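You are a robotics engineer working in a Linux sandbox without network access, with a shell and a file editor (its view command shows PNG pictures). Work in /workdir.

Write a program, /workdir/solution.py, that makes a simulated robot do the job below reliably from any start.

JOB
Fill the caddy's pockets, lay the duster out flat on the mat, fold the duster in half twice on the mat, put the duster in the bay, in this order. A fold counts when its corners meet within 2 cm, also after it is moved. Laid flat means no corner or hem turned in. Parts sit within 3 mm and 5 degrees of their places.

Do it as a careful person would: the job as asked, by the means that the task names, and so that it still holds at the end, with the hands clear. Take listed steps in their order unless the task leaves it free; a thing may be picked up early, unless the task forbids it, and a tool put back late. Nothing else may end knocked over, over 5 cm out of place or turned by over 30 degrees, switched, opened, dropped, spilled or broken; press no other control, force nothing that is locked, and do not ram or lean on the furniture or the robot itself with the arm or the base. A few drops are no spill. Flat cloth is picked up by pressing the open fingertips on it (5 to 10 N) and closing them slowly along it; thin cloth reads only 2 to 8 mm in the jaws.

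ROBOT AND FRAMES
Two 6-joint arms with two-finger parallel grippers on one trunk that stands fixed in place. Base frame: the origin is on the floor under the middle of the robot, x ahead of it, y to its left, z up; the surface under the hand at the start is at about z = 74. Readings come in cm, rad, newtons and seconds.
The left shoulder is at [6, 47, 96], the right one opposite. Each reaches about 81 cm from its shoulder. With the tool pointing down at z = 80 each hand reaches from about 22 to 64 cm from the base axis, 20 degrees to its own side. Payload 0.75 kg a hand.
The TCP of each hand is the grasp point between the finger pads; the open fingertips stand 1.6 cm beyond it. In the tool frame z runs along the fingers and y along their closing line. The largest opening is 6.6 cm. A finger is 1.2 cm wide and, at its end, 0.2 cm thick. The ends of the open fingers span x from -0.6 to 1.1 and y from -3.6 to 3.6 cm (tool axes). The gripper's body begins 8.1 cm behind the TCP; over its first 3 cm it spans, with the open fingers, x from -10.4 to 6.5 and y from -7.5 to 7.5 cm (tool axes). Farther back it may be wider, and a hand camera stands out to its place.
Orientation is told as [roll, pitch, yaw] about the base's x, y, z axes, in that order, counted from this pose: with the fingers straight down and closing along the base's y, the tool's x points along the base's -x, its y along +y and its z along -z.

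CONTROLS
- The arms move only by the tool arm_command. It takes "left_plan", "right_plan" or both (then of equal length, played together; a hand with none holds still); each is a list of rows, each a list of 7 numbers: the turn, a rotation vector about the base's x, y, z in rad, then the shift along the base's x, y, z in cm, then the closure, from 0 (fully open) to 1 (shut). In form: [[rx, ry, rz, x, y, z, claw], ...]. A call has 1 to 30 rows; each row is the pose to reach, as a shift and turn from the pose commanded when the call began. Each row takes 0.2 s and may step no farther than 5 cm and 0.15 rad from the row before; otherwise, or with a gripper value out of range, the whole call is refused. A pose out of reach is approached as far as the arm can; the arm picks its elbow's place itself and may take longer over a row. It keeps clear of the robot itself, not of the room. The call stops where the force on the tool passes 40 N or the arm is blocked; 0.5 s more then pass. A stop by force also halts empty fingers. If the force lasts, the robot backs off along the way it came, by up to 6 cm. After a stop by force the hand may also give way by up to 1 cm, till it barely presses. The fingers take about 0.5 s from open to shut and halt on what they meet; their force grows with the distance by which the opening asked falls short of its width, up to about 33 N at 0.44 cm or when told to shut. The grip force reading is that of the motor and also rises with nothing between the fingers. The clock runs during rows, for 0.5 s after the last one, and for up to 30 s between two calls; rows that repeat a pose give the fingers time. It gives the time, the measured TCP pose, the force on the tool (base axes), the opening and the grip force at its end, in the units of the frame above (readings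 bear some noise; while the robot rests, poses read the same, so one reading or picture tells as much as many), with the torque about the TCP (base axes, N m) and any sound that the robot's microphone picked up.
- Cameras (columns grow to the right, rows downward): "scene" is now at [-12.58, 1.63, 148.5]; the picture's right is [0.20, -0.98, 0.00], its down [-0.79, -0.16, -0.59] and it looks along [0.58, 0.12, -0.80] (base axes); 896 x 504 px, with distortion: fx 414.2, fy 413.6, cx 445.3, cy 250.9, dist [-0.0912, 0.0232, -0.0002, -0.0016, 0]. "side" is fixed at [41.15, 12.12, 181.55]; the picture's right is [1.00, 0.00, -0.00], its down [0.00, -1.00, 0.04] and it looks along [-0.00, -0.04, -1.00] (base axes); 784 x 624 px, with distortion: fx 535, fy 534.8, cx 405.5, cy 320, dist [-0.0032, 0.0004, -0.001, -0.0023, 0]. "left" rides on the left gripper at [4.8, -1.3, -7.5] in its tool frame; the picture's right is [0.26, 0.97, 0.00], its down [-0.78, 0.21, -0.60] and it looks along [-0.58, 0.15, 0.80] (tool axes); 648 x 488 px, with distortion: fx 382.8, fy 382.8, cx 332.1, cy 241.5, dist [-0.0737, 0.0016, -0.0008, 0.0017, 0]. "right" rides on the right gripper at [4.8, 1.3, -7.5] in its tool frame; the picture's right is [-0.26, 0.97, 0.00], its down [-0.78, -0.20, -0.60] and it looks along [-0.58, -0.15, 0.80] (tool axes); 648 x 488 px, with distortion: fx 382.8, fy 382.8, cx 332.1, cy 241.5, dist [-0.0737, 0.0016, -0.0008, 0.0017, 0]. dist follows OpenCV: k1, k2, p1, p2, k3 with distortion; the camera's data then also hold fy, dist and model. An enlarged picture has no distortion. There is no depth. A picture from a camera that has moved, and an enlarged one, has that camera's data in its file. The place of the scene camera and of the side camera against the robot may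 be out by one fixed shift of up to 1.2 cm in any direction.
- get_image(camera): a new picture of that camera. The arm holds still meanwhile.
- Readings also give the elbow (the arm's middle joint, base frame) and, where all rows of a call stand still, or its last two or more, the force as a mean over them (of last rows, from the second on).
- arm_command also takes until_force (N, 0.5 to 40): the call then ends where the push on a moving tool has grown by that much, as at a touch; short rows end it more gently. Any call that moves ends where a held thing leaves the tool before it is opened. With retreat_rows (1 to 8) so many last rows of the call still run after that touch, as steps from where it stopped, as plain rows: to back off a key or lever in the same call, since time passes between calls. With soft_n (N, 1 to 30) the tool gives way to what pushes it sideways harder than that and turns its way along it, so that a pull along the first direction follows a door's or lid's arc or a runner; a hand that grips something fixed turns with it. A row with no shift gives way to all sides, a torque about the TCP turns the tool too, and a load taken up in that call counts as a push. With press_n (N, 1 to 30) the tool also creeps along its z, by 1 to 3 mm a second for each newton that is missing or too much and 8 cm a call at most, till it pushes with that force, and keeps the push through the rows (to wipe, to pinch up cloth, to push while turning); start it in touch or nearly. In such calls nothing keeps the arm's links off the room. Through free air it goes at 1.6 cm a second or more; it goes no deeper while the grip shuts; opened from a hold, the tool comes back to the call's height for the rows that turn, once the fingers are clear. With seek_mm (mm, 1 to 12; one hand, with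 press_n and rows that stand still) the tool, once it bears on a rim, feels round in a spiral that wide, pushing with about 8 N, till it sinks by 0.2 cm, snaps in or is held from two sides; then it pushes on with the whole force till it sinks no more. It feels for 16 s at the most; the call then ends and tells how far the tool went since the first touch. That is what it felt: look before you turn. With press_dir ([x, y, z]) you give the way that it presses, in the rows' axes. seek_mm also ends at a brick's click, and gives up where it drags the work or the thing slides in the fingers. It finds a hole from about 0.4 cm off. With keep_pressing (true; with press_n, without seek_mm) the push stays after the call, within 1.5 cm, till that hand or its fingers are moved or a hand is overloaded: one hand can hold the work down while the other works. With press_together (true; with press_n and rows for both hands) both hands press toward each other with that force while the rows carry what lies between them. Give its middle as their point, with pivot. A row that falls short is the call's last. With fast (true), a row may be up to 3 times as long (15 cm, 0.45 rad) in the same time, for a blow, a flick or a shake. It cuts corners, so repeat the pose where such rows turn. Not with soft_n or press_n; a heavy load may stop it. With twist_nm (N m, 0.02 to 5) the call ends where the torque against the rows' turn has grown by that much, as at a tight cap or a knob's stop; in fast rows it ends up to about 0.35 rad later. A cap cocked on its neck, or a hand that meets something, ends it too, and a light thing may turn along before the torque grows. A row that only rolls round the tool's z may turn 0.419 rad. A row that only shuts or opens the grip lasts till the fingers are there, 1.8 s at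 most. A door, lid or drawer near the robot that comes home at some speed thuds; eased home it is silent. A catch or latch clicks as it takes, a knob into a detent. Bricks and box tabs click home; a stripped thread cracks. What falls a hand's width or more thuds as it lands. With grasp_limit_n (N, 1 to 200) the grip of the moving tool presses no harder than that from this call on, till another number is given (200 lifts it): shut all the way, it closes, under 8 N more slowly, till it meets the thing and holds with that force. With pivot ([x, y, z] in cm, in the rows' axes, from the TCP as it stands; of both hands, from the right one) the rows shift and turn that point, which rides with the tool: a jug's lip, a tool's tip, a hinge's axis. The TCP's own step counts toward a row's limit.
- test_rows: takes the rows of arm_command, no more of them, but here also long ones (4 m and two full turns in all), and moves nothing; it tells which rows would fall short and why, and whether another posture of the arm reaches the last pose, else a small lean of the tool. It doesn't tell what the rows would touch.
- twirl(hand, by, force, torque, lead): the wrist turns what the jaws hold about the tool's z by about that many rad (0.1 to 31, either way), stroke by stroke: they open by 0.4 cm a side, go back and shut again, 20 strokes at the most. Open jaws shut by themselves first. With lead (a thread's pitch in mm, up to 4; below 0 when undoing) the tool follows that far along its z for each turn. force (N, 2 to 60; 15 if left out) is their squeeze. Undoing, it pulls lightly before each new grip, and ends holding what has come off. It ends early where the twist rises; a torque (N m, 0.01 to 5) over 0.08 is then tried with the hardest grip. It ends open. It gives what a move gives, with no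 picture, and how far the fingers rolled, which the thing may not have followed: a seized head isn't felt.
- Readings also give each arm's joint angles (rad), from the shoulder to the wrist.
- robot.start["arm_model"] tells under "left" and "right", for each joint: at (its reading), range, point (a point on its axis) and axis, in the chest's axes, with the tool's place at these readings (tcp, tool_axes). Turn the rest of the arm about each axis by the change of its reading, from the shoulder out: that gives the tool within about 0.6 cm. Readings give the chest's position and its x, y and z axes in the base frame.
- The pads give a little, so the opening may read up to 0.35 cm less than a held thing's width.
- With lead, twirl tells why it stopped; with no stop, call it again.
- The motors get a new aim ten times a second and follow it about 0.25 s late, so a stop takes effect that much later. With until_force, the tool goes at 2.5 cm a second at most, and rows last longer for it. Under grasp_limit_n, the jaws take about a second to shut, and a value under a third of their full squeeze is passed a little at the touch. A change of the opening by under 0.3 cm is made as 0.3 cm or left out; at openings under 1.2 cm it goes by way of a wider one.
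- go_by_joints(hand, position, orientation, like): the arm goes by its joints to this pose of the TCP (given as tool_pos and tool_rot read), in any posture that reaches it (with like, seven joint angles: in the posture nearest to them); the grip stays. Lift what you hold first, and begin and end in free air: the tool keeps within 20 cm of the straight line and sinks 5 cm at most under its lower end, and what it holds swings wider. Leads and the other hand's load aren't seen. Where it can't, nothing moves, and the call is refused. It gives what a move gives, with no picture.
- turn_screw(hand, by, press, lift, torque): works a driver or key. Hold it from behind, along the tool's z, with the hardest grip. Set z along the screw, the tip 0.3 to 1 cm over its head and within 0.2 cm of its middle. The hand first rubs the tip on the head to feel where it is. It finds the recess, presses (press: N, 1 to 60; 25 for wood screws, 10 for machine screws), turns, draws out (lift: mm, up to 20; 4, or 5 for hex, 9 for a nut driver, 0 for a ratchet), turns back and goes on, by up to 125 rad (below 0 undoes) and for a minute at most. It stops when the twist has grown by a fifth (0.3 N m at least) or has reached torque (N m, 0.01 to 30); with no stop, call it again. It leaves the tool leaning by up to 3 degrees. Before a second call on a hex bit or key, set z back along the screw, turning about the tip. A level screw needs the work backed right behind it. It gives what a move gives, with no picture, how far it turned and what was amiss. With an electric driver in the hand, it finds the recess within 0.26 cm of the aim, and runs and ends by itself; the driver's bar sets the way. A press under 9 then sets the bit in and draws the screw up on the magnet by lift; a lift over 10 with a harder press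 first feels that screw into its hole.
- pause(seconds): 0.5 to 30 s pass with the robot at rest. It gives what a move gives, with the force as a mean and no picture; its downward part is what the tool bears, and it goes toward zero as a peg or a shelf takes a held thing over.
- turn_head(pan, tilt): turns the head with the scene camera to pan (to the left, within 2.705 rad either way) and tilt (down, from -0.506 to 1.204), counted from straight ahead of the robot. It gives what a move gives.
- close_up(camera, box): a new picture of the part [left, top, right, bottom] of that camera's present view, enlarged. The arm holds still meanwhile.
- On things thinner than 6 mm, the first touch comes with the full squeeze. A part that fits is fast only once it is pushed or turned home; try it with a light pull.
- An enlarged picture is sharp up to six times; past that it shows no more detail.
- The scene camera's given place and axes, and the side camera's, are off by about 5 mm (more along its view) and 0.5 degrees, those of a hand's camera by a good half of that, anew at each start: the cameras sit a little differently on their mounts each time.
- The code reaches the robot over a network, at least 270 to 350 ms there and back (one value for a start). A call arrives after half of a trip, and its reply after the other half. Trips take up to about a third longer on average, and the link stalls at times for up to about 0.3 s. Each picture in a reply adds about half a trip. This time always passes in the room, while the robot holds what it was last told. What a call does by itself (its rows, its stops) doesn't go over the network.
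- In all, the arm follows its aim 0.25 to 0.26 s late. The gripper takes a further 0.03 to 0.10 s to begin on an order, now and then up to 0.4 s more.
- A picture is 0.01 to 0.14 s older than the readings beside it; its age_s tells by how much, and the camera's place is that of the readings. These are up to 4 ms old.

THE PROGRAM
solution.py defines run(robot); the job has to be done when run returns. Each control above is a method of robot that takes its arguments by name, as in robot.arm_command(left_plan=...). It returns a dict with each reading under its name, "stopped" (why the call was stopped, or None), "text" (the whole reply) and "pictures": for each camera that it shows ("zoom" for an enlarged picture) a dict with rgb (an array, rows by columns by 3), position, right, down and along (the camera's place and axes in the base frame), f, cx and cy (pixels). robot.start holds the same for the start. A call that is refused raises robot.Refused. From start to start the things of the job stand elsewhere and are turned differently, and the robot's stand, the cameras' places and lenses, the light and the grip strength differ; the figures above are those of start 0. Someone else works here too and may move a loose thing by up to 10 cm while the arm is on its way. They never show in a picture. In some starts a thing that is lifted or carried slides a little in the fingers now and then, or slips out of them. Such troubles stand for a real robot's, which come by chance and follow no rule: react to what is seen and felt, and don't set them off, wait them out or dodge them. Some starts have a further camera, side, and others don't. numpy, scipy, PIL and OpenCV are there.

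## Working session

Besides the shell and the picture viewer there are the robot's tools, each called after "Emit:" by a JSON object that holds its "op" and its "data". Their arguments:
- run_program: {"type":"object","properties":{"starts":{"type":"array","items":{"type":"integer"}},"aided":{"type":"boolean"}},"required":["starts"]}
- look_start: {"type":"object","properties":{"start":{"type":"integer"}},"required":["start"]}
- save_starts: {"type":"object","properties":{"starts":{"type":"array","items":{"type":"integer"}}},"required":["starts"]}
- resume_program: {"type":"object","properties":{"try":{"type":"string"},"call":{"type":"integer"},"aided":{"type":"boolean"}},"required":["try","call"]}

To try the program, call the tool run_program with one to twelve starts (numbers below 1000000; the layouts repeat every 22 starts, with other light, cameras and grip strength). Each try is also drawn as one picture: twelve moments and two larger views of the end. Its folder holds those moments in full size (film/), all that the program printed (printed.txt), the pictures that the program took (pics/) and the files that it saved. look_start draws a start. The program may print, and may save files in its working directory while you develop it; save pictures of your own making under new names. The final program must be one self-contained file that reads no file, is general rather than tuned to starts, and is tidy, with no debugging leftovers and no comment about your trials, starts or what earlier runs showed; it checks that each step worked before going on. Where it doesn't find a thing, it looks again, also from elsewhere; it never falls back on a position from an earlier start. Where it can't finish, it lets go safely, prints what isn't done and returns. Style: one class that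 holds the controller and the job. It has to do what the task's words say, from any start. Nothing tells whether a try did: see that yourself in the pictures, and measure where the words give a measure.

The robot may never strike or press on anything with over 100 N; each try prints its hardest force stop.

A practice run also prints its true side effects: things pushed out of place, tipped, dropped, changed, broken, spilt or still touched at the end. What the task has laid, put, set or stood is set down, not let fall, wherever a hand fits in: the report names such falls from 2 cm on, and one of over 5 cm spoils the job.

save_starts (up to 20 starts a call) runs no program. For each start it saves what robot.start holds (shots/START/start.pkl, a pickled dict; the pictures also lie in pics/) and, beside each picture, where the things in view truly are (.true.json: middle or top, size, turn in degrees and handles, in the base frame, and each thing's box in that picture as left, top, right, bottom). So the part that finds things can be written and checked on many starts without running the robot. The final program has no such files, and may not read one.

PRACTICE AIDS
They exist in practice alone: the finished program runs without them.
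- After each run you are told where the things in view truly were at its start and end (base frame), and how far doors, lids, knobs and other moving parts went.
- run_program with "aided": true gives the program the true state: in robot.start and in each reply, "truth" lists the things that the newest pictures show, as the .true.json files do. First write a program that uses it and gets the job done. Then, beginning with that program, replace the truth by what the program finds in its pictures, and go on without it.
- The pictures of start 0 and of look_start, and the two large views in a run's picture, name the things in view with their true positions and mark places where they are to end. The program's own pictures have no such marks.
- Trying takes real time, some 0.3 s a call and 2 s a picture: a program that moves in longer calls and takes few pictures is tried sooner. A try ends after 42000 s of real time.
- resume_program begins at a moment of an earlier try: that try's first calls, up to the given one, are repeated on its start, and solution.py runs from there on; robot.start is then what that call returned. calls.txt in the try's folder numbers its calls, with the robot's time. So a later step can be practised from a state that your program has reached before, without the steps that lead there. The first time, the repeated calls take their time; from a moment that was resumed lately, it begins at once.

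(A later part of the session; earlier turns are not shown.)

```bash
cd /workdir; cat dev/z2.py dev/z3.py dev/z4.py dev/dbg.py
```

```text
from z1 import *
class Y(Z):
    bias1=0.; shift2=0.; probing=True
    def probe(s,tag,h=None):
        if not s.probing: return
        c=s.tip(h) if h else s.corners().mean(0); s.tag='probe '+tag; s.scene(np.vstack([box(c[:2]+[0,5],14,0.),box(c[:2]+[0,5],14,max(c[2]-74,0)+2)])); s.err4(tag); s.tag=None
        if h: s.note('     tip',s.tip(h),'o',s.opening(h),'top corner-tip',s.corners()[s.far[0]]-s.tip(h))
    def low_view(s,spot,yaw,hand=L,dist=13.,height=6.):
        best=None
        for lean in np.arange(.3,.95,.05):
            axes=tool_axes(yaw,lean)
            for hh in np.arange(height,height+8,.5):
                place=at_height(spot-dist*toward(yaw),hh)-axes@HAND_CAMERA
                if reaches(s.arms[hand],place,axes) and s.is_clear(place,axes,FULL_GAP) and body(place,axes,FULL_GAP)[:,2].min()>TABLE+2.2:
                    if best is None or hh<best[0]: best=hh,lean,place,axes
                    break
        if not best: s.note('no low view',yaw); return
        hh,lean,place,axes=best
        s.travel({hand:[(np.r_[s.goal(hand)[0][:2],max(s.goal(hand)[0][2],TABLE+12)],),(place+6*UP,axes,FULL_GAP),(place,)]},speed=20,rest=2)
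        s.tag='low'; shot=s.shoot(hand); v=hand_view(s.arms[hand],shot); s.log[-1]['err']=('low',s.far,s.near)
        px=project(v,at_height(spot,.7)); s.note('low',yaw,hh,lean,px,v.place)
        b=np.clip(np.r_[px-[110,80],px+[110,80]],0,[648,488,648,488]); s.tag='lowz'; s.grab(hand,[int(a) for a in b]); s.log[-1]['err']=('low',s.far,s.near); s.dump(); s.tag=None
    def first_fold_pinches(s,shape):
        P=super().first_fold_pinches(shape)
        return P and {h:(p+level(s.bias1*toward(shape.yaw)),a) for h,(p,a) in P.items()}
    def fold2(s,strip,rolls=(1.1,1.1,.7,.6),sweep=3.5):
        hand, middle = LEFT if strip.centre[1] > 3 else RIGHT, strip.corners.mean(0)+[0,s.shift2]
        crease = strip.corners[1:3].mean(0) + 1.2 * toward(strip.yaw)+[0,s.shift2]
        crease = s.stance(hand, at_height(crease, 0.3), strip.yaw, gap=6.5)
        ridge = s.stance(hand, at_height(middle, 0.45), strip.yaw)
        if not (crease and ridge and s.pinch({hand: crease}, 6.5, middle)): s.park(hand); return
        s.travel({hand: [(crease[0] + 4 * UP,), (crease[0] + 0.5 * UP,), (None, None, 2.0), (crease[0] + 6 * UP,)]}, speed=7)
        s.straddle(hand, ridge, 4.5)
        if s.opening(hand) < 0.2: s.put_back(hand); return
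        end = np.maximum(s.mat.centre - [9.5, 7], [37, 6 if hand == LEFT else -30])
        s.carry({hand: [(middle, 11.0, ridge[1]), (end + [0, 22], 16.0, tool_axes(0.0,0.,rolls[0]), (0, -SIDE[hand]))]}, speed=10, rest=3)
        s.probe('hang2',hand)
        s.lead_packet(hand, end, 0.0, ((19, 12.0, rolls[0]), (10, 8.5, rolls[1])))
        s.probe('touch2',hand)
        s.lead_packet(hand, end, 0.0, ((2.5, 3.6, rolls[2]), (0, 1.2, rolls[3])))
        s.probe('down2',hand)
        s.let_go([hand], np.array([0, -sweep]))
        s.laid = [end + [side * CLOTH / 4, 0] for side in (1, -1)]
    def scoop2(s,hand,packet,bite=3.7,roll=.11,gap=4.5):
        inward = across(toward(packet.yaw))
        spot = packet.corners[2:].mean(0) + (bite-gap/2) * inward - 0.4 * toward(packet.yaw)
        pose = s.stance(hand, at_height(spot, 0.0+gap/2*np.sin(roll)), packet.yaw, roll=roll)
        if pose is None: s.note('no scoop pose'); return False
        s.come_down({hand: pose}, gap); s.correct({hand: pose}, 0.5); s.probe('open',hand)
        s.gather({hand: level(gap/2 * inward)}); s.probe('shut',hand)
        s.take_up([hand]); return s.opening(hand)>.15
    def bay2(s,packet,height=7.,roll=.6,sweep=2.):
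        yaw, start = heading(s.caddy[1][:, 0]), s.tip(RIGHT)[:2]
        end = s.bay_centre() - 4.8 * across(toward(yaw)) - 0.8 * toward(yaw)
        s.carry({RIGHT: [(start + [0.2 * (end[0] - start[0]), -3], 4.0, tool_axes(packet.yaw, 0.0, roll / 2), (0, 1)),
                            ([end[0], max(start[1] - 14, end[1] + 25)], height - 1, tool_axes(yaw, 0.0, roll), (0, 1))]}, speed=10)
        s.probe('dragged',R_)
        s.lead_packet(RIGHT, end, yaw, ((20, height, roll), (height + 1, height, roll), (2.5, 4.6, roll), (0, 1.7, roll)), 9)
        s.probe('downbay',R_)
        s.let_go([RIGHT], -sweep * across(toward(yaw)))
def resumed(j,n,call):
    j.restore(f'/workdir/runs/052_start{n}/s{call}.pkl'); config(j,n); j.n=0; j.log=[]
FLAT={9:227,5:201}
def main(j):
    n=start_no(); resumed(j,n,FLAT[n]); j.bias1=.45
    d=j.see_duster(); j.fold_lengthwise(j.first_fold_pinches(d.shape)); sh=j.see_shape(); j.err1('fold1')
    j.low_view(sh.corners[0],-np.pi/2); j.park(L)
    j.fold2(sh); p=j.see_shape(); j.err4('fold2')
    j.low_view(p.corners[0],-np.pi/2); j.low_view(p.corners[0],-2.2); j.low_view(p.corners[0],-np.pi/2,dist=17.,height=9.); j.park(L)
    if j.scoop2(R_,p): j.bay2(p); j.packet_look('bay',j.bay_centre(),FLOOR)
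from z2 import *
class X(Y):
    def err4(s,tag):
        C=s.corners(); o=C[s.far[1]]; s.log[-1]['err']=(tag,s.far,s.near); s.dump()
        s.note('ERR',tag,'max %.1f'%s.spread_of(),'top %.1f'%(s.truth['duster']['top_z']-74),'z4 %.1f'%(o[2]-74),'| L3',C[s.near[1]]-o,'| L2',C[s.near[0]]-o,'| L1',C[s.far[0]]-o)
    def own(s,tag,h):
        s.tag='own '+tag; s.grab(h,[130,110,530,410]); s.err4(tag); s.tag=None
    def fold2(s,strip,along=0.,roll=.3,drag=4.):
        hand, middle = LEFT if strip.centre[1] > 8 else RIGHT, strip.corners.mean(0)-[0,s.shift2]
        crease = strip.corners[1:3].mean(0) + 1.2 * toward(strip.yaw)-[0,s.shift2]
        crease = s.stance(hand, at_height(crease, 0.3), strip.yaw, gap=6.5)
        ridge = s.stance(hand, at_height(middle+along*toward(strip.yaw), 0.45), strip.yaw)
        if not (crease and ridge and s.pinch({hand: crease}, 6.5, middle)): s.park(hand); return
        s.travel({hand: [(crease[0] + 4 * UP,), (crease[0] + 0.5 * UP,), (None, None, 2.0), (crease[0] + 6 * UP,)]}, speed=7)
        s.straddle(hand, ridge, 4.5)
        if s.opening(hand) < 0.2: s.put_back(hand); return
        end = np.array([max(s.mat.centre[0]-9.5,37)+along, max(s.mat.centre[1]-16.5,0) if hand==L else s.mat.centre[1]-14])+[0,13]
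        way=lambda back,height,r:(end-[0,back],height,tool_axes(0.,0.,-r),(0,-1) if hand==L else (1,0))
        s.carry({hand: [(middle+along*toward(strip.yaw), 11.0, ridge[1]), way(13+drag+2,16.5,0.)]}, speed=10, rest=3)
        s.probe('hang2',hand)
        s.lay_down({hand:[way(12+drag,12.5,.3*roll),way(7,8.5,.7*roll),way(1.5,3.4,roll),way(0,1.2,roll)]},10)
        s.let_go([hand], np.array([0, 3.5]))
        s.laid = [end + [side * CLOTH / 4, 0] for side in (1, -1)]
    def clasp(s,spot,yaw,bite=4.,gap=5.5,roll=.11):
        inward=across(toward(yaw)); hand=R_
        pose = s.stance(hand, at_height(spot+(bite-gap/2)*inward, gap/2*np.sin(roll)), yaw, roll=roll,gap=gap)
        if pose is None: s.note('no clasp pose'); return False
        s.come_down({hand: pose}, gap); s.correct({hand: pose}, 0.5); s.own('open',hand)
        s.gather({hand: level(gap/2 * inward)}); s.own('shut',hand)
        s.take_up([hand]); s.shift(hand,3*UP,speed=8,rest=1); s.own('lifted',hand); return True
    def unclasp(s,yaw,floor=0.,sweep=2.5):
        inward=across(toward(yaw)); s.lay_down({R_:[(s.tip(R_)[:2]-1.5*inward,floor+1.2,tool_axes(yaw,0.,.4),(0,1))]},8); s.own('down',R_)
        s.let_go([R_],-sweep*inward)
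def main(j):
    n=start_no(); resumed(j,n,FLAT[n]); j.bias1=.6; j.shift2=.4
    d=j.see_duster(); j.fold_lengthwise(j.first_fold_pinches(d.shape)); sh=j.see_shape(); j.err1('fold1')
    j.fold2(sh); p=j.see_shape(); j.err4('fold2')
    if j.clasp(p.corners[3]-2.5*toward(p.yaw),p.yaw): j.unclasp(p.yaw)
    p=j.see_shape(); j.err4('edge')
    if j.clasp(p.corners[3],p.yaw+np.pi/4,4.5,6.): j.unclasp(p.yaw+np.pi/4)
    p=j.see_shape(); j.err4('corner')
from z3 import *
class W(X):
    def err4(s,tag):
        C=s.corners(); o=C[s.near[0]]; s.log[-1]['err']=(tag,s.far,s.near); s.dump()
        s.note('ERR',tag,'max %.1f'%s.spread_of(),'top %.1f'%(s.truth['duster']['top_z']-74),'z3 %.1f'%(o[2]-74),'| L4',C[s.far[0]]-o,'| L2',C[s.near[1]]-o,'| L1',C[s.far[1]]-o)
    def crimp(s,hand,pose,lift=4.):
        s.travel({hand: [(pose[0] + lift * UP,), (pose[0] + 0.5 * UP,), (None, None, 2.0), (pose[0] + 6 * UP,)]}, speed=7)
    def fold2(s,strip,stops=(0.,3.5),roll=.4,drag=4.,lean=0.):
        hand, middle = LEFT if strip.centre[1] > 3 else RIGHT, strip.corners.mean(0)+[0,s.shift2]
        crease = strip.corners[1:3].mean(0) + 1.2 * toward(strip.yaw)+[0,s.shift2]
        pose = s.stance(hand, at_height(crease, 0.3), strip.yaw, gap=6.5)
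        if not (pose and s.pinch({hand: pose}, 6.5, middle)): s.park(hand); return
        for along in stops:
            s.crimp(hand,pose); s.probe('crimped',hand)
            pose = s.stance(hand, at_height(middle+along*toward(strip.yaw), 0.45), strip.yaw); s.straddle(hand, pose, 4.5)
        end = np.maximum(s.mat.centre - [9.5, 7], [37, 6 if hand == LEFT else -30])+[along,0]
        way=lambda back,height,r:(end+[0,back],height,tool_axes(0.,lean*min(height/8,1),r),(0,-SIDE[hand]))
        s.carry({hand: [(middle+along*toward(strip.yaw), 11.0, pose[1]), way(13+drag+2,17.5,0.)]}, speed=10, rest=3)
        s.probe('hang2',hand)
        s.lay_down({hand:[way(12+drag,12.5,.3*roll),way(7,8.5,.7*roll),way(1.5,3.4,roll),way(0,1.4,.5*roll)]},10)
        s.left_at=s.pose(hand); s.probe('down2',hand)
        s.travel({hand:[(None,None,2.5),(s.goal(hand)[0]-5*s.goal(hand)[1][:,2],)]},speed=7); s.park(hand)
        s.along=along
    def restraddle(s,hand):
        place,axes=s.left_at; pose=(place-.5*UP-[0,.6,0],axes)
        s.come_down({hand:pose},5.5,5.); s.own('open',hand); s.gather({hand:np.array([0,1.,0])}); s.own('shut',hand); s.take_up([hand])
    def hang_in_bay(s,roll=.4,lean=0.):
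        yaw, start = heading(s.caddy[1][:, 0]), s.tip(RIGHT)[:2]
        end = s.bay_centre() - 5.8 * across(toward(yaw)) + (s.along-0.3) * toward(yaw)
        way=lambda back,height,r:(end+back*across(toward(yaw)),height,tool_axes(yaw,lean*min(height/8,1),r),(0,1))
        s.carry({R_:[(start+[0,6],10.,tool_axes(0.),(0,1)),(start+[0,8],19.,tool_axes(0.),(0,1)),way(19,20.,0.),way(12.5,20.,0.)]},speed=10,rest=3); s.probe('hangb',R_)
        s.lay_down({R_:[way(12.5,13.,.3*roll),way(7,9.,.7*roll),way(1.5,3.8,roll),way(0,1.8,roll)]},9); s.probe('downb',R_)
        s.let_go([RIGHT], -2.5 * across(toward(yaw)))
def main(j):
    n=start_no(); resumed(j,n,FLAT[n]); j.bias1=.6; j.shift2=.0
    d=j.see_duster(); j.fold_lengthwise(j.first_fold_pinches(d.shape)); sh=j.see_shape(); j.err1('fold1')
    j.fold2(sh); p=j.see_shape(); j.err4('fold2')
    j.restraddle(R_); j.hang_in_bay(); j.packet_look('bay',j.bay_centre(),FLOOR)
import sys,time,pickle,os
from job import *
np.set_printoptions(precision=2, suppress=True, linewidth=200)
cv2.setNumThreads(1)
class Dbg(CaddyJob):
    def __init__(s,robot):
        s.out=open('log.txt','w'); s.n=0; s.t0=time.time(); s.truth={}; s.log=[]; s.tag=None
        st=robot.start
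        if 'arm_model' not in st:
            s.robot=robot; return
        s.keep(st); super().__init__(robot)
    def keep(s,r):
        for t in r.get('truth') or []: s.truth[t['name']]=t
    def call(s,c,**k):
        r=super().call(c,**k); s.n+=1; s.keep(r)
        if r.get('stopped') and 'until_force' not in k: s.note('   STOPPED '+str(r['stopped']))
        if c in('get_image','close_up'):
            P=next(iter(r['pictures'].values()))
            s.log.append(dict(n=s.n,cam=k['camera'],tag=s.tag,pic={a:b for a,b in P.items() if a!='rgb'},read={a:b for a,b in s.state.items() if a not in('pictures','text','truth')},truth=dict(s.truth),fix=s.scene_fix,arms={h:Bag(**vars(a)) for h,a in s.arms.items()},mat=s.mat,gap=dict(s.gap)))
            pickle.dump(s.log,open('log.pkl','wb'))
        return r
    def note(s,*a): print(f"[{s.n}|p{len(s.log)}|t{s.state['t']:.0f}|r{time.time()-s.t0:.0f}]",*a,file=s.out,flush=True)
    def show(s,tag,*hs):
        s.note(tag,*(f"{h[0]}: p={s.pose(h)[0]} e={s.pose(h)[0]-s.goal(h)[0]} F={s.state[h+'_wrist_force']} o={s.opening(h)} g={s.state[h+'_grasp_force']}" for h in hs))
    def side(s,pts):
        w=s.frame['side']; px=project(w,pts).reshape(-1,2); size=np.array(w.rgb.shape[1::-1])
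        lo=np.clip(px.min(0),0,size-40); hi=np.clip(px.max(0),lo+39,size)
        return s.grab('side',[int(v) for v in np.r_[lo,hi]])
    def save(s,name=None):
        d={k:v for k,v in vars(s).items() if k not in('robot','out','log','shots')}
        pickle.dump(d,open(name or f'state{s.n}.pkl','wb')); s.note('saved state')
    def restore(s,name):
        st=s.robot.start; vars(s).update(pickle.load(open(name,'rb'))); s.t0=time.time(); s.shots={h:[] for h in SIDE}
    def off(s):
        "table frame minus true frame, at the mat"
        return np.r_[s.mat.centre-np.array(s.truth['mat']['top'][:2]),0]
    def to_table(s,P):
        P=np.array(P,float); m=np.array(s.truth['mat']['top']); return (P-m)@about_z(s.mat.yaw).T+at_height(s.mat.centre,0.)
    def dus(s,tag=''):
        d=s.truth['duster']; s.note('duster',tag,d['own_corners'],'open',d['lies_open'],'top',d['top_z']); return s.to_table(d['own_corners'])
def box(c,r,h=0.):
    return at_height(np.array(c)[:2]+r*np.array([[1,1],[1,-1],[-1,1],[-1,-1.]]),h)
def loadlog(run):
    import glob
    run=sorted(glob.glob(f'/workdir/runs/{run}' if 'start' in run else f'/workdir/runs/{run}*'))[0]
    log=pickle.load(open(run+'/log.pkl','rb')); fs=[f for f in sorted(glob.glob(run+'/pics/*.png'),key=lambda f:int(os.path.basename(f).split('_')[0])) if not os.path.basename(f).startswith('000')]
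    for e,f in zip(log,fs[len(fs)-len(log):] if 0<len(fs)-len(log)<3 else fs): e['file']=f
    return log
def getview(e):
    v=view_of({**e['pic'],'rgb':cv2.imread(e['file'])[:,:,::-1].copy()}); h=e['cam']
    if h=='scene': return posed(v,v.place+e['fix'][1],e['fix'][0]@v.axes)
    if h=='side': return v
    return hand_view(e['arms'][h],Bag(view=v,reading=getread(e,h)))
def getread(e,h): return np.array(e['read'][h+'_tool_pos']),Rotation.from_euler('xyz',e['read'][h+'_tool_rot']).as_matrix()@DOWNWARD
def getpose(e,h): return true_pose(e['arms'][h],*getread(e,h))
def totable(e,P):
    m=np.array(e['truth']['mat']['top']); return (np.array(P,float)-m)@about_z(e['mat'].yaw).T+at_height(e['mat'].centre,0.)
L,R_=LEFT,RIGHT
def start_no(): 
    import re
    return int(re.search(r'start(\d+)',os.getcwd()).group(1))
def setup(j):
    f=f'/workdir/cache/{start_no()}.pkl'; os.makedirs('/workdir/cache',exist_ok=True)
    j.park(L,R_)
    if os.path.exists(f):
        j.mat,j.scene_fix,errs,j.frame['scene']=pickle.load(open(f,'rb')); j.call('turn_head',pan=-0.1,tilt=0.9)
        for h in SIDE: j.arms[h].errors=errs[h]
    else:
        assert j.find_table()
        for h in (R_,L):
            j.tag='cal'; ok=j.calibrate(h); a=j.arms[h].errors
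            j.note(h,ok,len(j.shots[h]),'%.2f'%j.refit_arm(h),np.degrees(a[:6]),a[6:12],np.degrees(a[12:])); j.park(h)
        j.frame['scene'].maps.clear()
        pickle.dump((j.mat,j.scene_fix,{h:j.arms[h].errors for h in SIDE},j.frame['scene']),open(f,'wb'))
    j.tag=None
def guarded(cls,body):
    def run(robot):
        import traceback
        j=cls(robot)
        try: body(j)
        except Exception: traceback.print_exc(file=j.out); j.out.flush(); print('EXC')
    return run
```

```bash
cd /workdir; cat dev/mk.py dev/pa.py; grep -h -E "ERR (fold2|tidy|bay|back)|TIDY|STOW|BACK|FOLD2|  hand" runs/052_start*/log.txt | cut -c1-200 | head -150
```

```text
"sheet with true corners marked: mk.py RUN cols [tags]"
import sys; sys.path.insert(0,'/workdir/dev')
from dbg import *
cols=int(sys.argv[2]); w=1800//cols; h=w*3//4; ims=[]; tags=sys.argv[3].split(',') if len(sys.argv)>3 else None
for run in sys.argv[1].split(','):
  for e in loadlog(run):
    if not e.get('err') or tags and not any(str(e['tag']).startswith(t) for t in tags): continue
    v=getview(e); im=v.rgb[:,:,::-1].copy(); f=min(w/im.shape[1],h/im.shape[0]); im=cv2.resize(im,None,fx=f,fy=f,interpolation=cv2.INTER_AREA)[:h,:w]
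    C=totable(e,e['truth']['duster']['own_corners']); _,far,near=e['err']
    for k,c in zip([far[0],near[0],near[1],far[1]],[(0,0,255),(255,0,255),(255,0,0),(255,255,255)]): cv2.circle(im,tuple(int(a*f) for a in np.clip(project(v,C[k]),-999,9999)),3,c,1)
    t=np.zeros((h,w,3),np.uint8); t[:im.shape[0],:im.shape[1]]=im
    for c,th in(((0,0,0),3),((255,255,255),1)): cv2.putText(t,f"{run[-3:]} n{e['n']} {e['tag']}",(3,14),0,.5,c,th)
    ims.append(t)
ims+=[np.zeros((h,w,3),np.uint8)]*(-len(ims)%cols)
cv2.imwrite('/workdir/v/s.png',np.vstack([np.hstack(ims[i:i+cols]) for i in range(0,len(ims),cols)]))
from cl3 import *
TN=dict(zip([p.name for p in PARTS],['small screw pot','spare push switch','spare lock relay','fuse case','pocket torch','pocket line tester','lens cleaner bottle']))
class P3(D3):
    def tr(s,p):
        t=s.truth.get(TN[p.name]); return t and f"true {s.to_table(t['centre'])[:2]} foot {t['foot_top_z'][0]-74:.1f} yaw {t['yaw']} tilt {t['tilt']}"
    def survey(s):
        s.tag='survey'; ok=super().survey(); s.log[-1]['found']=dict(s.found); s.log[-1]['caddy']=s.caddy; s.dump(); s.save(f's{s.n}.pkl')
        s.note('SURVEY',''.join('S' if s.is_seated(p) else '-' if p.name not in s.found else 'u' if s.found[p.name][1][2,2]>.9 else 'F' for p in PARTS),s.caddy and s.caddy[0][:2])
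        for p in PARTS:
            t=s.truth.get(TN[p.name])
            if t and (p.name not in s.found or t['tilt']>3 or norm(placed(s.found[p.name],p.height/2*UP)-s.to_table(t['centre']))>.3): s.note('   !!',p.name,s.found.get(p.name,[0])[0],s.tr(p))
        return ok
    def move_part(s,pl):
        s.note('MOVE',pl.part.name,pl.hand,'seat' if pl.rim else 'aside',f'cost {pl.cost:.1f} lean {np.degrees(np.arcsin(-pl.grip[1][2,0])):.0f} w {pl.width}',s.found[pl.part.name][0][:2],pl.target[0][:2]); s.tag='pick '+pl.part.name; super().move_part(pl)
    def pick(s,pl):
        h=super().pick(pl); s.note('  picked',h,pl.held and pl.held[0]-undone(pl.grip)[0],s.opening(pl.hand),s.tr(pl.part)); s.tag='put '+pl.part.name; return h
    def check_hold(s,pl,v):
        held=pl.held; h=super().check_hold(pl,v); s.log[-1].update(held=held,held2=pl.held,caddy=s.caddy,hand=pl.hand); s.dump(); return h
    def put(s,pl,*a):
        ok=super().put(pl,*a); s.note('  put',ok,s.opening(pl.hand)); return ok
    def recognise(s,v,h):
        old=set(s.found); super().recognise(v,h)
        if s.log[-1]['cam']!='scene': s.note('  handlook',set(s.found)-old)
[465|p60|t1073|r4187] FOLD2 0.6
[486|p63|t1118|r4389] ERR fold2 max 2.1 top 2.7 | inL [-0.01 -0.5  -0.1 ] | inR [-0.4   0.21 -0.2 ] | outR [ 1.08 -1.32 -0.2 ]
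[489|p64|t1127|r4402]   hand [12.61 15.19 16.16 15.67] [1.18 1.17 1.82 0.05] 1.23 0.35 True [-0.24 -0.41]
[489|p64|t1127|r4402] TIDY 3.5 4 0.6 left
[502|p66|t1152|r4498] ERR tidy max 2.1 top 3.1 | inL [ 0.21  0.9  -0.2 ] | inR [-0.18  1.4  -0.3 ] | outR [ 1.3  -0.12 -0.3 ]
[505|p67|t1160|r4511]   hand [13.37 15.04 15.6  15.85] [1.45 1.56 1.42 0.2 ] 1.28 0.29 True [-0.24 -0.22]
[505|p67|t1160|r4511] STOW 0 7 0.6
[472|p57|t1070|r4221] FOLD2 0.9
[493|p60|t1120|r4444] ERR fold2 max 2.6 top 2.8 | inL [-1.4   0.49  0.3 ] | inR [-1.6  -0.01  0.  ] | outR [-0.88 -2.01  0.1 ]
[496|p61|t1128|r4455]   hand [14.35 15.37 15.44 15.56] [0.7  2.19 1.17 0.11] 1.67 0.10 True [ 0.01 -0.34]
[496|p61|t1128|r4455] TIDY 0 9 0.6 left
[508|p63|t1152|r4564] ERR tidy max 2.5 top 2.9 | inL [-1.11  1.79  0.3 ] | inR [-1.21  1.39 -0.1 ] | outR [-0.6 -0.6  0. ]
[511|p64|t1161|r4576]   hand [13.81 15.47 15.82 16.98] [1.44 1.96 1.26 0.58] 1.54 0.15 True [-0.   -0.45]
[511|p64|t1161|r4576] STOW 3.5 7 0.6
[304|p45|t683|r2204] FOLD2 0.6
[328|p48|t749|r2594] ERR fold2 max 2.4 top 2.8 | inL [-1.9  0.6 -0.5] | inR [-1.1  0.1 -0.5] | outR [-0.5 -1.4 -0.4]
[331|p49|t758|r2606]   hand [16.3  14.91 13.74 15.75] [0.69 1.52 1.5  0.36] 1.31 0.23 True [-0.09  0.31]
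[331|p49|t758|r2606] TIDY 0 4 0.6 right
[344|p51|t782|r2709] ERR tidy max 3.2 top 3.2 | inL [-2.9  1.3 -0.5] | inR [-2.2  1.1 -0.6] | outR [-1.5 -0.4 -0.5]
[347|p52|t790|r2720]   hand [17.71 14.67 13.12 16.15] [1.59 1.7  0.89 0.1 ] 1.41 0.31 True [-0.12  0.29]
[347|p52|t790|r2720] STOW 0 7 0.6
[363|p54|t826|r2890] ERR bay max 4.2 top 3.5 | inL [-3.5  2.2  0.4] | inR [-2.6  2.3  0.3] | outR [-2.2  1.4  0.2]
[366|p55|t832|r2900]   hand [11.78 15.97 17.94 16.64] [3.16 0.17 3.21 0.29] 2.33 0.60 False [-0.26  0.81]
[366|p55|t832|r2900] BACK 3.5 0.9
[383|p57|t879|r3199] ERR back max 4.7 top 2.5 | inL [-3.2  3.4  0.2] | inR [-1.7  3.   0. ] | outR [-1.7  2.4  0. ]
[386|p58|t888|r3212]   hand [17.78 14.11 13.34 16.15] [2.33 1.18 1.46 0.17] 1.80 0.32 False [-0.05  0.25]
[386|p58|t888|r3212] TIDY 3.5 9 0.9 right
[399|p60|t912|r3326] ERR tidy max 5.5 top 2.4 | inL [-3.1  4.6  0.1] | inR [-1.6  4.4 -0.1] | outR [-1.5  4.2 -0.1]
[402|p61|t920|r3340]   hand [17.52 14.67 13.36 17.01] [1.98 1.11 1.02 0.41] 1.63 0.33 True [-0.07  0.26]
[420|p52|t932|r3667] FOLD2 0.9
[646|p65|t1446|r6147] FOLD2 0.6
[667|p68|t1490|r6513] ERR fold2 max 8.1 top 3.1 | inL [-0.4 -0.4  0. ] | inR [-2.8   0.38  0.  ] | outR [-6.27 -5.14  0.  ]
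[47|p15|t99|r164]   handlook {'lock relay'}
[5|p2|t10|r19]   handlook {'fuse case'}
[318|p52|t733|r2433] FOLD2 0.9
[401|p58|t929|r3383] FOLD2 0.6
[423|p61|t975|r3587] ERR fold2 max 1.4 top 2.5 | inL [-0.1  0.2 -0.1] | inR [-1.2   0.08 -0.8 ] | outR [-0.29 -0.61 -1.1 ]
[427|p62|t985|r3599]   hand [16.33 14.19 13.35 16.03] [0.85 1.52 1.54 0.49] 1.25 0.33 True [-0.1   0.41]
[427|p62|t985|r3599] TIDY 0 9 0.6 right
[440|p64|t1010|r3726] ERR tidy max 2.2 top 2.7 | inL [ 1.67  1.33 -0.2 ] | inR [ 1.07  1.52 -0.5 ] | outR [ 1.58  1.03 -1.1 ]
[443|p65|t1018|r3736]   hand [16.31 14.99 12.66 15.35] [0.23 1.32 1.05 0.35] 0.90 0.28 True [0.   0.08]
[443|p65|t1018|r3736] STOW 0 7 0.0
[696|p81|t1590|r6657] FOLD2 0.9
[717|p84|t1640|r6919] ERR fold2 max 5.4 top 3.4 | inL [-1.71  0.57 -0.9 ] | inR [-0.59 -0.51 -0.9 ] | outR [-4.76 -2.29 -0.9 ]
[720|p85|t1649|r6933]   hand [15.12 15.26 13.64 15.4 ] [0.24 1.48 2.15 0.37] 1.61 0.16 True [0.03 0.32]
[12|p5|t26|r43]   handlook {'screw pot'}
[615|p68|t1426|r5446] FOLD2 0.6
[639|p71|t1522|r6012] ERR fold2 max 3.1 top 3.4 | inL [-0.6  0.6 -0.2] | inR [-1.    0.19 -0.3 ] | outR [-1.88 -2.21 -0.3 ]
[642|p72|t1532|r6027]   hand [11.   15.91 16.48 16.52] [1.09 0.45 2.22 0.48] 1.42 0.46 False [-0.48 -0.25]
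[642|p72|t1532|r6027] TIDY 3.5 9 0.6 left
[653|p74|t1554|r6149] ERR tidy max 3.4 top 3.1 | inL [-0.51  0.8  -0.2 ] | inR [-1.    0.49 -0.3 ] | outR [-2.18 -2.22 -0.3 ]
[657|p75|t1564|r6169]   hand [11.74 15.85 15.33 16.69] [0.66 0.06 0.95 1.08] 0.66 0.21 False [-0.05 -0.31]
[657|p75|t1564|r6169] STOW 3.5 7 0.0
[5|p2|t10|r17]   handlook {'torch'}
[30|p11|t67|r111]   handlook {'push switch'}
[216|p49|t470|r1216] FOLD2 0.9
[238|p52|t522|r1422] ERR fold2 max 3.4 top 2.7 | inL [ 0.1  0.5 -0.8] | inR [-2.41 -1.59 -1.3 ] | outR [ 0.99 -1.4  -1.3 ]
[241|p53|t531|r1431]   hand [13.53 14.72 15.44 15.94] [0.78 1.91 0.97 0.13] 1.52 0.22 True [-0.37 -0.41]
[241|p53|t531|r1431] TIDY 0 4 0.6 left
[254|p55|t556|r1525] ERR tidy max 3.4 top 2.8 | inL [ 0.1  0.7 -0.8] | inR [-2.61 -1.29 -1.2 ] | outR [ 0.79 -1.3  -1.2 ]
[257|p56|t566|r1538]   hand [15.18 13.6  13.9  15.59] [0.51 0.26 2.16 0.29] 1.61 0.18 True [-0.51  0.17]
[257|p56|t566|r1538] STOW 0 7 0.0
[274|p58|t600|r1682] ERR bay max 2.0 top 3.1 | inL [ 0.2  0.4 -0.3] | inR [-1.   0.6 -0.8] | outR [ 0.7 -0.5 -0.9]
[277|p59|t607|r1693]   hand [14.64 15.29 14.6  15.31] [0.22 0.26 0.05 0.18] 0.46 0.00 True [ 0.2  -1.19]
[277|p59|t607|r1693] BACK 0 0.6
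[267|p45|t583|r1700] FOLD2 0.6
[350|p51|t783|r2673] FOLD2 0.9
[524|p63|t1180|r4490] FOLD2 0.6
[606|p69|t1383|r5480] FOLD2 0.9
[672|p74|t1548|r6436] FOLD2 0.6
[54|p13|t110|r185]   handlook {'push switch'}
[64|p17|t130|r215]   handlook {'push switch'}
[74|p21|t149|r251]   handlook {'push switch'}
[373|p50|t867|r3194] FOLD2 0.6
[396|p53|t921|r3476] ERR fold2 max 1.7 top 2.4 | inL [ 0.2  0.1 -0.9] | inR [-0.5   0.29 -0.9 ] | outR [ 0.71 -0.89 -1.2 ]
[399|p54|t930|r3487]   hand [13.17 15.06 15.88 15.77] [0.65 1.73 1.08 0.06] 1.35 0.23 True [-0.08 -0.38]
[399|p54|t930|r3487] TIDY 0 9 0.6 right
[413|p56|t957|r3595] ERR tidy max 1.7 top 2.3 | inL [ 0.3  0.4 -0.8] | inR [-0.41  0.5  -0.8 ] | outR [ 1.   -0.39 -1.2 ]
[416|p57|t966|r3611]   hand [15.76 14.89 13.09 15.37] [0.54 0.93 1.72 0.33] 1.37 0.24 True [-0.35  0.12]
[416|p57|t966|r3611] STOW 3.5 7 0.0
[432|p59|t997|r3743] ERR bay max 2.5 top 3.7 | inL [-0.22  2.   -0.8 ] | inR [-0.73  2.29 -0.8 ] | outR [ 0.39  1.2  -1.2 ]
[435|p60|t1004|r3751]   hand [15.45 15.25 14.68 15.36] [0.86 0.59 0.43 0.13] 0.70 0.06 True [0.45 1.47]
[435|p60|t1004|r3751] BACK 0 0.6
[242|p44|t502|r1407] FOLD2 0.9
[383|p53|t821|r2953] FOLD2 0.6
[404|p56|t864|r3190] ERR fold2 max 2.5 top 3.8 | inL [-1.9   0.81 -1.4 ] | inR [-1.6   0.41 -1.5 ] | outR [-1.6   0.21 -1.6 ]
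[408|p57|t875|r3206]   hand [15.11 15.79 13.96 15.15] [0.37 1.01 2.34 0.49] 1.68 0.14 True [-0.71  0.34]
[408|p57|t875|r3206] TIDY 3.5 9 0.6 right
[422|p59|t901|r3349] ERR tidy max 2.9 top 3.5 | inL [-1.79  1.91 -1.1 ] | inR [-1.69  1.81 -1.5 ] | outR [-1.69  1.71 -1.6 ]
[425|p60|t909|r3363]   hand [15.72 15.34 14.02 15.42] [1.21 0.8  2.48 0.82] 1.79 0.11 True [-0.51  0.43]
[425|p60|t909|r3363] STOW 0 7 0.0
[577|p69|t1253|r5059] FOLD2 0.9
[598|p72|t1306|r5306] ERR fold2 max 4.3 top 2.7 | inL [ 2.6   0.69 -0.4 ] | inR [ 2.8  -0.01 -1.1 ] | outR [ 4.   -0.51 -1.6 ]
[602|p73|t1316|r5318]   hand [15.36 15.17 13.97 15.63] [1.1  1.13 2.2  0.37] 1.60 0.08 True [-0.19  0.27]
[602|p73|t1316|r5318] TIDY 0 4 0.6 right
[615|p75|t1339|r5397] ERR tidy max 4.1 top 2.8 | inL [ 2.2   1.39 -0.9 ] | inR [ 2.4   0.89 -1.5 ] | outR [ 3.6   0.19 -2.  ]
[618|p76|t1347|r5408]   hand [15.64 14.68 13.29 16.27] [1.19 1.04 1.69 0.11] 1.33 0.14 True [-0.15  0.33]
[618|p76|t1347|r5408] STOW 3.5 5.5 0.4
[633|p78|t1374|r5532] ERR bay max 3.7 top 2.9 | inL [ 1.81  2.29 -1.1 ] | inR [ 2.01  1.79 -1.6 ] | outR [ 2.9   0.89 -2.2 ]
[636|p79|t1380|r5539]   hand [14.86 15.52 15.03 15.79] [2.3  0.83 0.46 0.18] 2.49 0.05 True [1.64 1.89]
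[636|p79|t1380|r5539] BACK 3.5 0.6
[652|p81|t1412|r5745] ERR back max 4.6 top 3.2 | inL [ 3.91  2.29 -0.7 ] | inR [ 3.91  2.09 -1.1 ] | outR [ 3.61  1.99 -1.7 ]
[655|p82|t1420|r5759]   hand [15.19 15.2  13.88 15.48] [0.29 1.18 2.39 0.1 ] 1.71 0.06 True [-0.15  0.28]
[655|p82|t1420|r5759] TIDY 3.5 9 0.9 right
[666|p84|t1440|r5852] ERR tidy max 4.3 top 3.1 | inL [ 3.31  2.69 -0.8 ] | inR [ 3.21  2.59 -1.2 ] | outR [ 3.01  2.39 -1.8 ]
[669|p85|t1448|r5865]   hand [14.93 15.27 14.55 14.87] [0.26 0.89 2.5  0.13] 1.68 0.05 True [-0.14  0.32]
[669|p85|t1448|r5865] STOW 0 7 0.6
[774|p92|t1671|r7064] FOLD2 0.6
```

```bash
cd /workdir; python3 dev/mk.py 052_start0,052_start1,052_start3,052_start5,052_start6,052_start7,052_start8,052_start9,052_start10,052_start13,052_start14,052_start16 6 pkh; python3 -c "
import cv2; print(cv2.imread('/workdir/v/s.png').shape)"; ls runs | sed 's/_start.*//' | uniq | tr '\n' ' '; head -c 1500 dev/t20.py
```

```text
(1125, 1800, 3)
003 004 005 006 007 008 009 010 011 012 013 014 015 016 017 018 019 020 021 022 023 024 025 026 027 028 029 030 031 032 033 034 035 036 037 038 039 040 041 042 043 044 045 046 047 048 049 050 051 052 053 054 055 from pv import *
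p=PARTS[1]; seen=set()
for r,e in logs('026'):
    if e['cam']!='scene' or TN[p.name] not in e['truth']: continue
    t=e['truth'][TN[p.name]]; key=(r,round(t['centre'][0]),round(t['centre'][1]))
    if key in seen or t['tilt']>3: continue
    v=getview(e); tp=truepose(e,p); seen.add(key)
    f=fit_part([v],p,tp,reaches=(.5,.25,.1)); g=find_part(v,p,e['mat'],False); h=find_part(v,p,e['mat'],True)
    print(r,f'{f.quality:.2f} {g.quality:.2f} {h.quality:.2f}',g.pose and g.pose[0]-tp[0])
```

View /workdir/v/s.png

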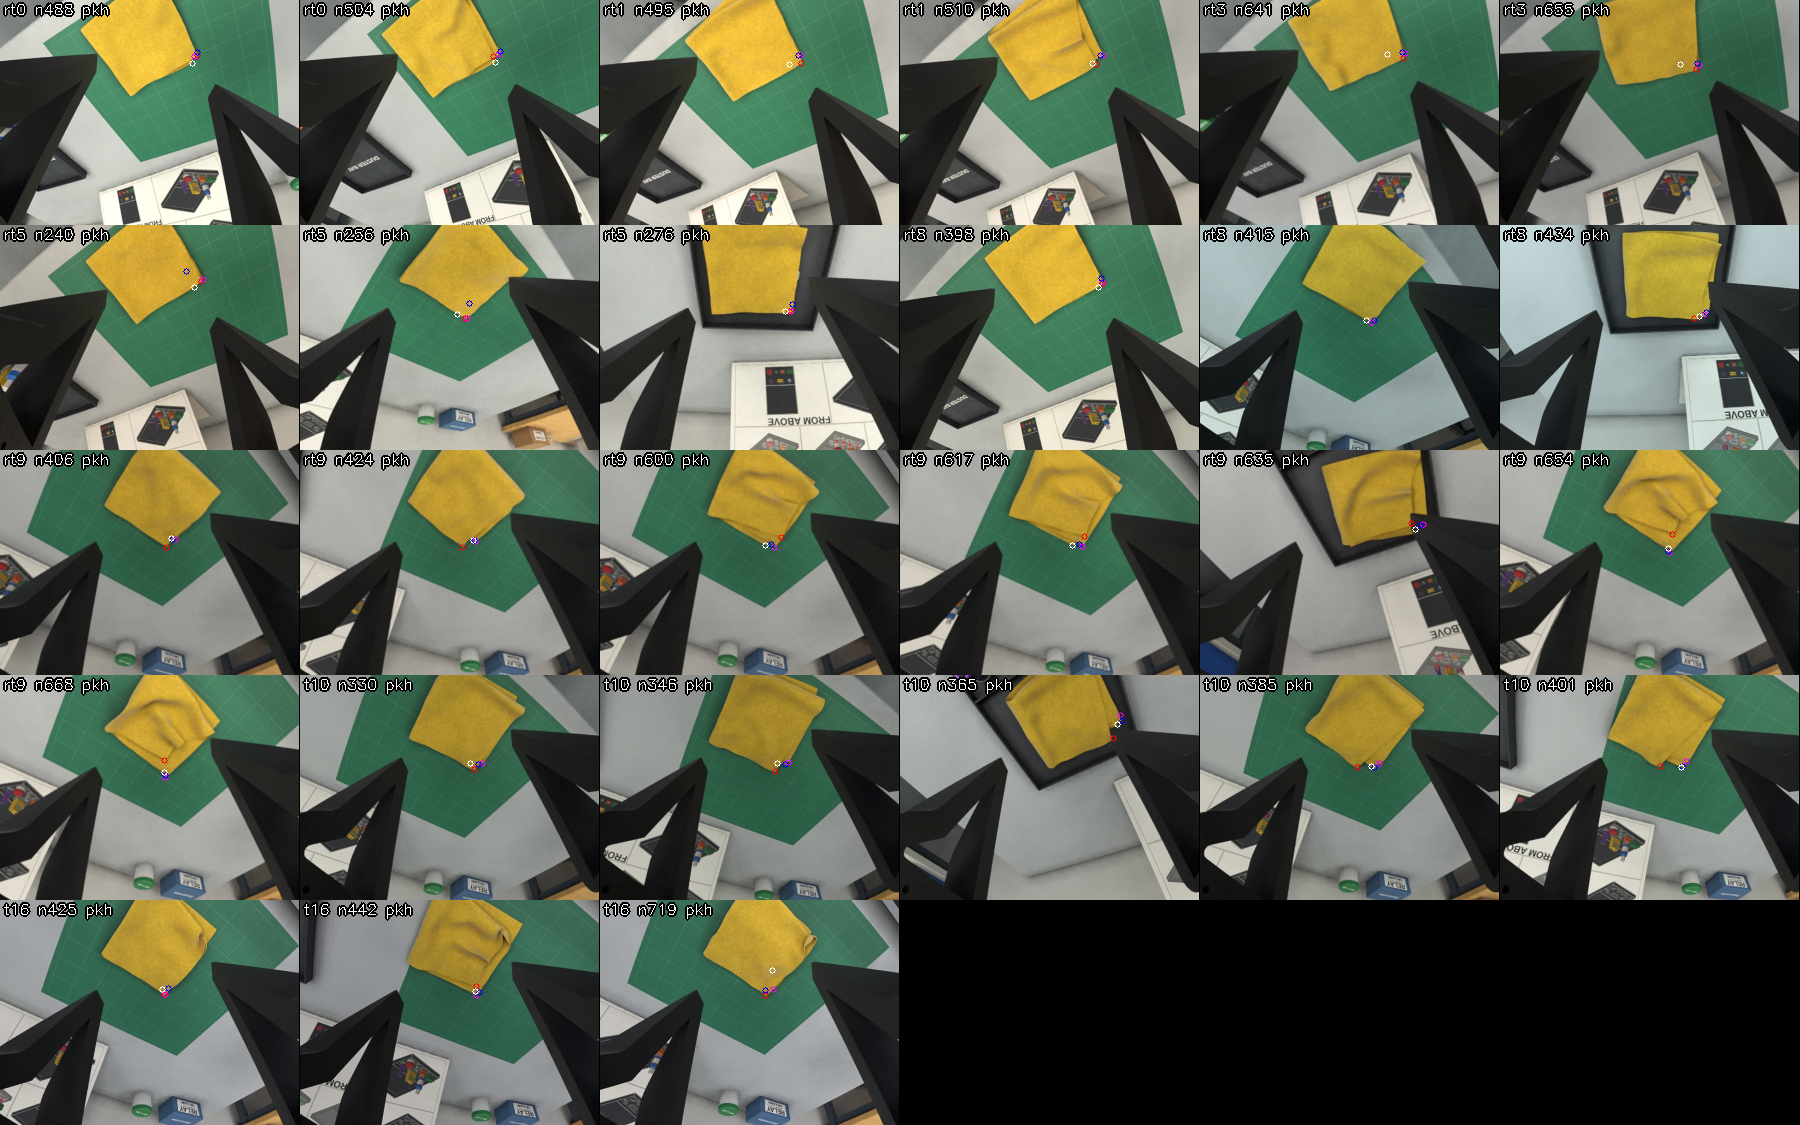

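```bash
cd /workdir; ls -lt --time-style=+%d_%H:%M dev/*.py | awk '{print $6,$5,$7}' | head -70 | tr '\n' ';'; echo; for r in $(ls -d runs/0[0-5]* | sed 's/_start.*//' | uniq); do n=$(ls -d ${r}_* | wc -l); d=$(ls -d ${r}_* | head -1); echo "$r n=$n $(ls $d | tr '\n' ' ' | cut -c1-80) $(head -c 100 $d/log.txt 2>/dev/null | tr '\n' ' ')"; done | cut -c1-200 | tail -30
```

```text
30_21:50 2921 dev/z4.py;30_21:34 2932 dev/z3.py;30_21:32 4644 dev/dbg.py;30_21:31 1147 dev/mk.py;30_20:43 4859 dev/z2.py;30_18:18 5460 dev/z1.py;30_18:18 98966 dev/job_052.py;30_18:17 98966 dev/job.py;30_18:17 1985 dev/cl3.py;30_17:23 93706 dev/job_050.py;30_17:23 7043 dev/b_044.py;30_17:23 24548 dev/f_044.py;30_14:37 817 dev/y1.py;30_13:17 14940 dev/x4.py;30_12:47 1230 dev/f1tab.py;30_09:33 7525 dev/x3.py;30_09:23 655 dev/t32.py;30_09:23 1150 dev/t31.py;30_09:18 840 dev/byv.py;30_06:29 8712 dev/x2.py;30_06:23 944 dev/ps.py;30_06:19 911 dev/crep.py;30_05:11 7073 dev/x1.py;30_05:10 1720 dev/fake.py;30_04:57 704 dev/t30.py;30_04:56 1356 dev/t29.py;30_04:49 583 dev/st2.py;30_03:01 1066 dev/t28.py;30_03:00 1114 dev/full.py;30_03:00 813 dev/corner.py;30_03:00 1758 dev/states.py;30_02:29 16711 dev/f_old.py;30_02:26 1084 dev/t27.py;30_02:11 864 dev/t26.py;30_00:10 987 dev/ear.py;29_23:17 634 dev/t25.py;29_23:16 726 dev/t24.py;29_22:53 1197 dev/rep.py;29_22:53 1922 dev/pv.py;29_22:52 1248 dev/t3.py;29_22:52 1861 dev/pa.py;29_22:49 854 dev/t23.py;29_22:47 1768 dev/t22.py;29_22:47 785 dev/t21.py;29_22:47 508 dev/t20.py;29_22:47 961 dev/t19.py;29_22:47 869 dev/t18.py;29_22:31 225 dev/t17.py;29_22:31 1011 dev/t16.py;29_22:30 652 dev/t15.py;29_22:25 568 dev/t2.py;29_21:40 482 dev/t5.py;29_21:37 768 dev/t4.py;29_21:31 872 dev/t1.py;29_21:23 417 dev/pick.py;29_20:25 926 dev/t14.py;29_20:23 2723 dev/tipdata.py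;29_20:22 786 dev/t13.py;29_20:22 965 dev/t12.py;29_20:06 737 dev/t11.py;29_19:42 856 dev/t10.py;29_19:38 1078 dev/t9.py;29_19:37 1052 dev/t8.py;29_19:12 9449 dev/cl2.py;29_19:10 416 dev/last.py;29_17:07 2275 dev/cl.py;29_17:05 390 dev/t7.py;29_17:05 449 dev/t6.py;29_16:58 137 dev/build.py;29_16:55 5118 dev/vis0.py;
runs/026 n=6 calls.txt film film.png log.pkl log.txt pics printed.txt s11.pkl s112.pkl s117.p [3|p1|t4|r15] SURVEY uuuuuuu [ 49.44 -28.34] [3|p1|t4|r16] MOVE screw pot right seat cost 0.9 lean 0
runs/027 n=6 calls.txt film film.png log.pkl log.txt pics printed.txt s112.pkl s133.pkl s150. [21|p10|t35|r89] right True 8 0.31 [ 0.43  0.26 -0.49 -0.16 -2.48  1.25] [-1.24 -0.78 -0.05  0.2  -0
runs/028 n=1 calls.txt film film.png log.pkl log.txt pics printed.txt s53.pkl s80.pkl solutio [53|p1|t128|r2] LOOK 1.00 at [-2.46  2.99] [29.36 29.44] 1 [0.56 0.14 0.28 2.58] 1.63 true 0.97 top 
runs/029 n=1 calls.txt film film.png log.pkl log.txt pics printed.txt s53.pkl s72.pkl solutio [53|p1|t128|r2] LOOK 1.00 at [-2.46  2.99] [29.36 29.44] 1 [0.56 0.15 0.27 2.58] 1.64 true 0.97 top 
runs/030 n=1 calls.txt film film.png hang.pkl log.pkl log.txt pics printed.txt s53.pkl soluti [53|p1|t128|r2] LOOK 1.00 at [-2.46  2.99] [29.36 29.44] 1 [0.56 0.15 0.27 2.58] 1.64 true 0.97 top 
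runs/031 n=1 calls.txt film film.png flip.pkl log.pkl log.txt pics printed.txt s83.pkl soluti [73|p0|t180|r8] left [ 2.68  0.09 -1.63] [73|p0|t180|r8] right [ 5.07  0.19 -1.03] [75|p0|t186|r51] 
runs/032 n=1 calls.txt film film.png log.pkl log.txt pics printed.txt s53.pkl solution.py  [53|p1|t128|r2] LOOK 1.00 at [-2.46  2.99] [29.36 29.44] 1 [0.56 0.15 0.27 2.58] 1.64 true 0.97 top 
runs/033 n=1 calls.txt film film.png log.pkl log.txt pics printed.txt s98.pkl solution.py  [98|p1|t226|r5] LOOK 0.84 at [ 4.   -0.18] [25.09 28.92] 6 [0.92 0.18 1.92 0.73] 1.54 true 0.83 top 
runs/034 n=1 calls.txt film film.png log.pkl log.txt pics printed.txt s98.pkl solution.py  [98|p1|t226|r4] LOOK 0.84 at [ 4.   -0.18] [25.1  28.92] 6 [0.93 0.18 1.89 0.74] 1.54 true 0.83 top 
runs/035 n=1 calls.txt film film.png log.pkl log.txt pics printed.txt s98.pkl solution.py  [98|p1|t226|r6] LOOK 0.84 at [ 4.   -0.18] [25.1  28.92] 6 [0.93 0.18 1.89 0.74] 1.54 true 0.83 top 
runs/036 n=1 calls.txt film film.png log.pkl log.txt pics printed.txt s98.pkl solution.py  [98|p1|t226|r5] LOOK 0.84 at [ 4.   -0.18] [25.1  28.92] 6 [0.93 0.18 1.89 0.74] 1.54 true 0.83 top 
runs/037 n=1 calls.txt film film.png log.pkl log.txt pics printed.txt s53.pkl s75.pkl solutio [53|p1|t128|r2] LOOK 1.00 at [-2.46  2.99] [29.36 29.44] 1 [0.56 0.15 0.27 2.58] 1.64 true 0.97 top 
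runs/038 n=1 calls.txt film film.png log.pkl log.txt pics printed.txt s53.pkl s95.pkl solutio [53|p1|t128|r2] LOOK 1.00 at [-2.46  2.99] [29.36 29.44] 1 [0.56 0.15 0.27 2.58] 1.64 true 0.97 top 
runs/039 n=12 calls.txt film film.png log.pkl log.txt pics printed.txt s3.pkl solution.py  [3|p1|t5|r11] LOOK 0.29 at [ 4.42 17.55] [10.87 25.59] -15 [4.39 0.27 3.85 6.31] 4.07 true 0.27 top 
runs/040 n=1 calls.txt film film.png log.pkl log.txt pics printed.txt s53.pkl s94.pkl solutio [53|p1|t128|r2] LOOK 1.00 at [-2.46  2.99] [29.36 29.44] 1 [0.56 0.15 0.27 2.58] 1.64 true 0.97 top 
runs/041 n=1 calls.txt film film.png log.pkl log.txt pics printed.txt s109.pkl s97.pkl soluti [97|p1|t225|r2] LOOK 0.84 at [ 4.   -0.18] [25.09 28.92] 5 [0.99 0.17 1.89 0.8 ] 1.52 true 0.83 top 
runs/042 n=1 calls.txt film film.png log.pkl log.txt pics printed.txt s109.pkl s97.pkl soluti [97|p1|t225|r2] LOOK 0.84 at [ 4.   -0.18] [25.09 28.92] 5 [0.99 0.17 1.89 0.81] 1.52 true 0.83 top 
runs/043 n=1 calls.txt film film.png log.pkl log.txt pics printed.txt s122.pkl s97.pkl soluti [97|p1|t225|r2] LOOK 0.84 at [ 3.99 -0.18] [25.09 28.93] 5 [0.9  0.23 1.9  0.79] 1.41 true 0.83 top 
runs/044 n=12 calls.txt film film.png log.pkl log.txt pics printed.txt s109.pkl s128.pkl s145. [21|p10|t34|r84] right True 8 [38|p18|t68|r173] left True 8 [40|p19|t72|r187] SURVEY uuuuuuu [ 49.54
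runs/045 n=1 calls.txt film film.png pics printed.txt solution.py  
runs/046 n=1 calls.txt film film.png pics printed.txt solution.py  
runs/047 n=12 calls.txt film film.png log.pkl log.txt pics printed.txt s110.pkl s124.pkl s133. [3|p1|t6|r11] LOOK 0.23 at [-5.66 20.22] [ 9.4  25.06] -32 [4.49 0.71 5.3  5.15] 3.98 true 0.24 top 
runs/048 n=12 calls.txt film film.png log.pkl log.txt pics printed.txt s112.pkl s130.pkl s139. [3|p1|t6|r13] LOOK 0.23 at [-5.66 20.22] [ 9.4  25.06] -32 [4.49 0.71 5.3  5.15] 3.98 true 0.24 top 
runs/049 n=12 calls.txt film film.png log.pkl log.txt pics printed.txt s111.pkl s127.pkl s141. [3|p1|t6|r11] LOOK 0.23 at [-5.67 20.21] [ 9.39 25.07] -32 [4.49 0.7  5.32 5.15] 3.98 true 0.24 top 
runs/050 n=12 calls.txt film film.png log.pkl log.txt pics printed.txt s106.pkl s135.pkl s153. [3|p1|t6|r13] LOOK 0.23 at [-5.67 20.22] [ 9.39 25.06] -32 [4.49 0.7  5.31 5.15] 3.98 true 0.24 top 
runs/051 n=1 calls.txt film film.png log.pkl log.txt pics printed.txt s106.pkl s118.pkl s130. [81|p0|t201|r0] restored [82|p1|t201|r2] LOOK 0.52 at [-0.6   3.28] [14.91 29.92] -0 [0.54 0.94 0.12
runs/052 n=12 calls.txt film film.png log.pkl log.txt pics printed.txt s105.pkl s123.pkl s141. [3|p1|t5|r10] SURVEY uuuuuuu [ 49.44 -28.33] [3|p1|t5|r11] MOVE screw pot right seat cost 0.9 lean 0
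runs/053 n=1 calls.txt film film.png log.pkl log.txt pics printed.txt s1.pkl s16.pkl s42.pkl  [1|p1|t468|r2] LOOK 1.01 at [1.58 0.83] [29.75 29.68 28.96 29.46] 0 [0.36 0.52 0.02 0.09] 0.41 0.03 
runs/054 n=1 calls.txt film film.png log.pkl log.txt pics printed.txt s1.pkl s16.pkl s38.pkl  [1|p1|t468|r2] LOOK 1.01 at [1.58 0.83] [29.75 29.68 28.97 29.46] 0 [0.38 0.54 0.11 0.06] 0.41 0.03 
runs/055 n=1 calls.txt film film.png log.pkl log.txt pics printed.txt s1.pkl s17.pkl s47.pkl  [1|p1|t468|r2] LOOK 1.01 at [1.58 0.83] [29.75 29.68 28.97 29.46] 0 [0.38 0.54 0.11 0.06] 0.41 0.03 
```

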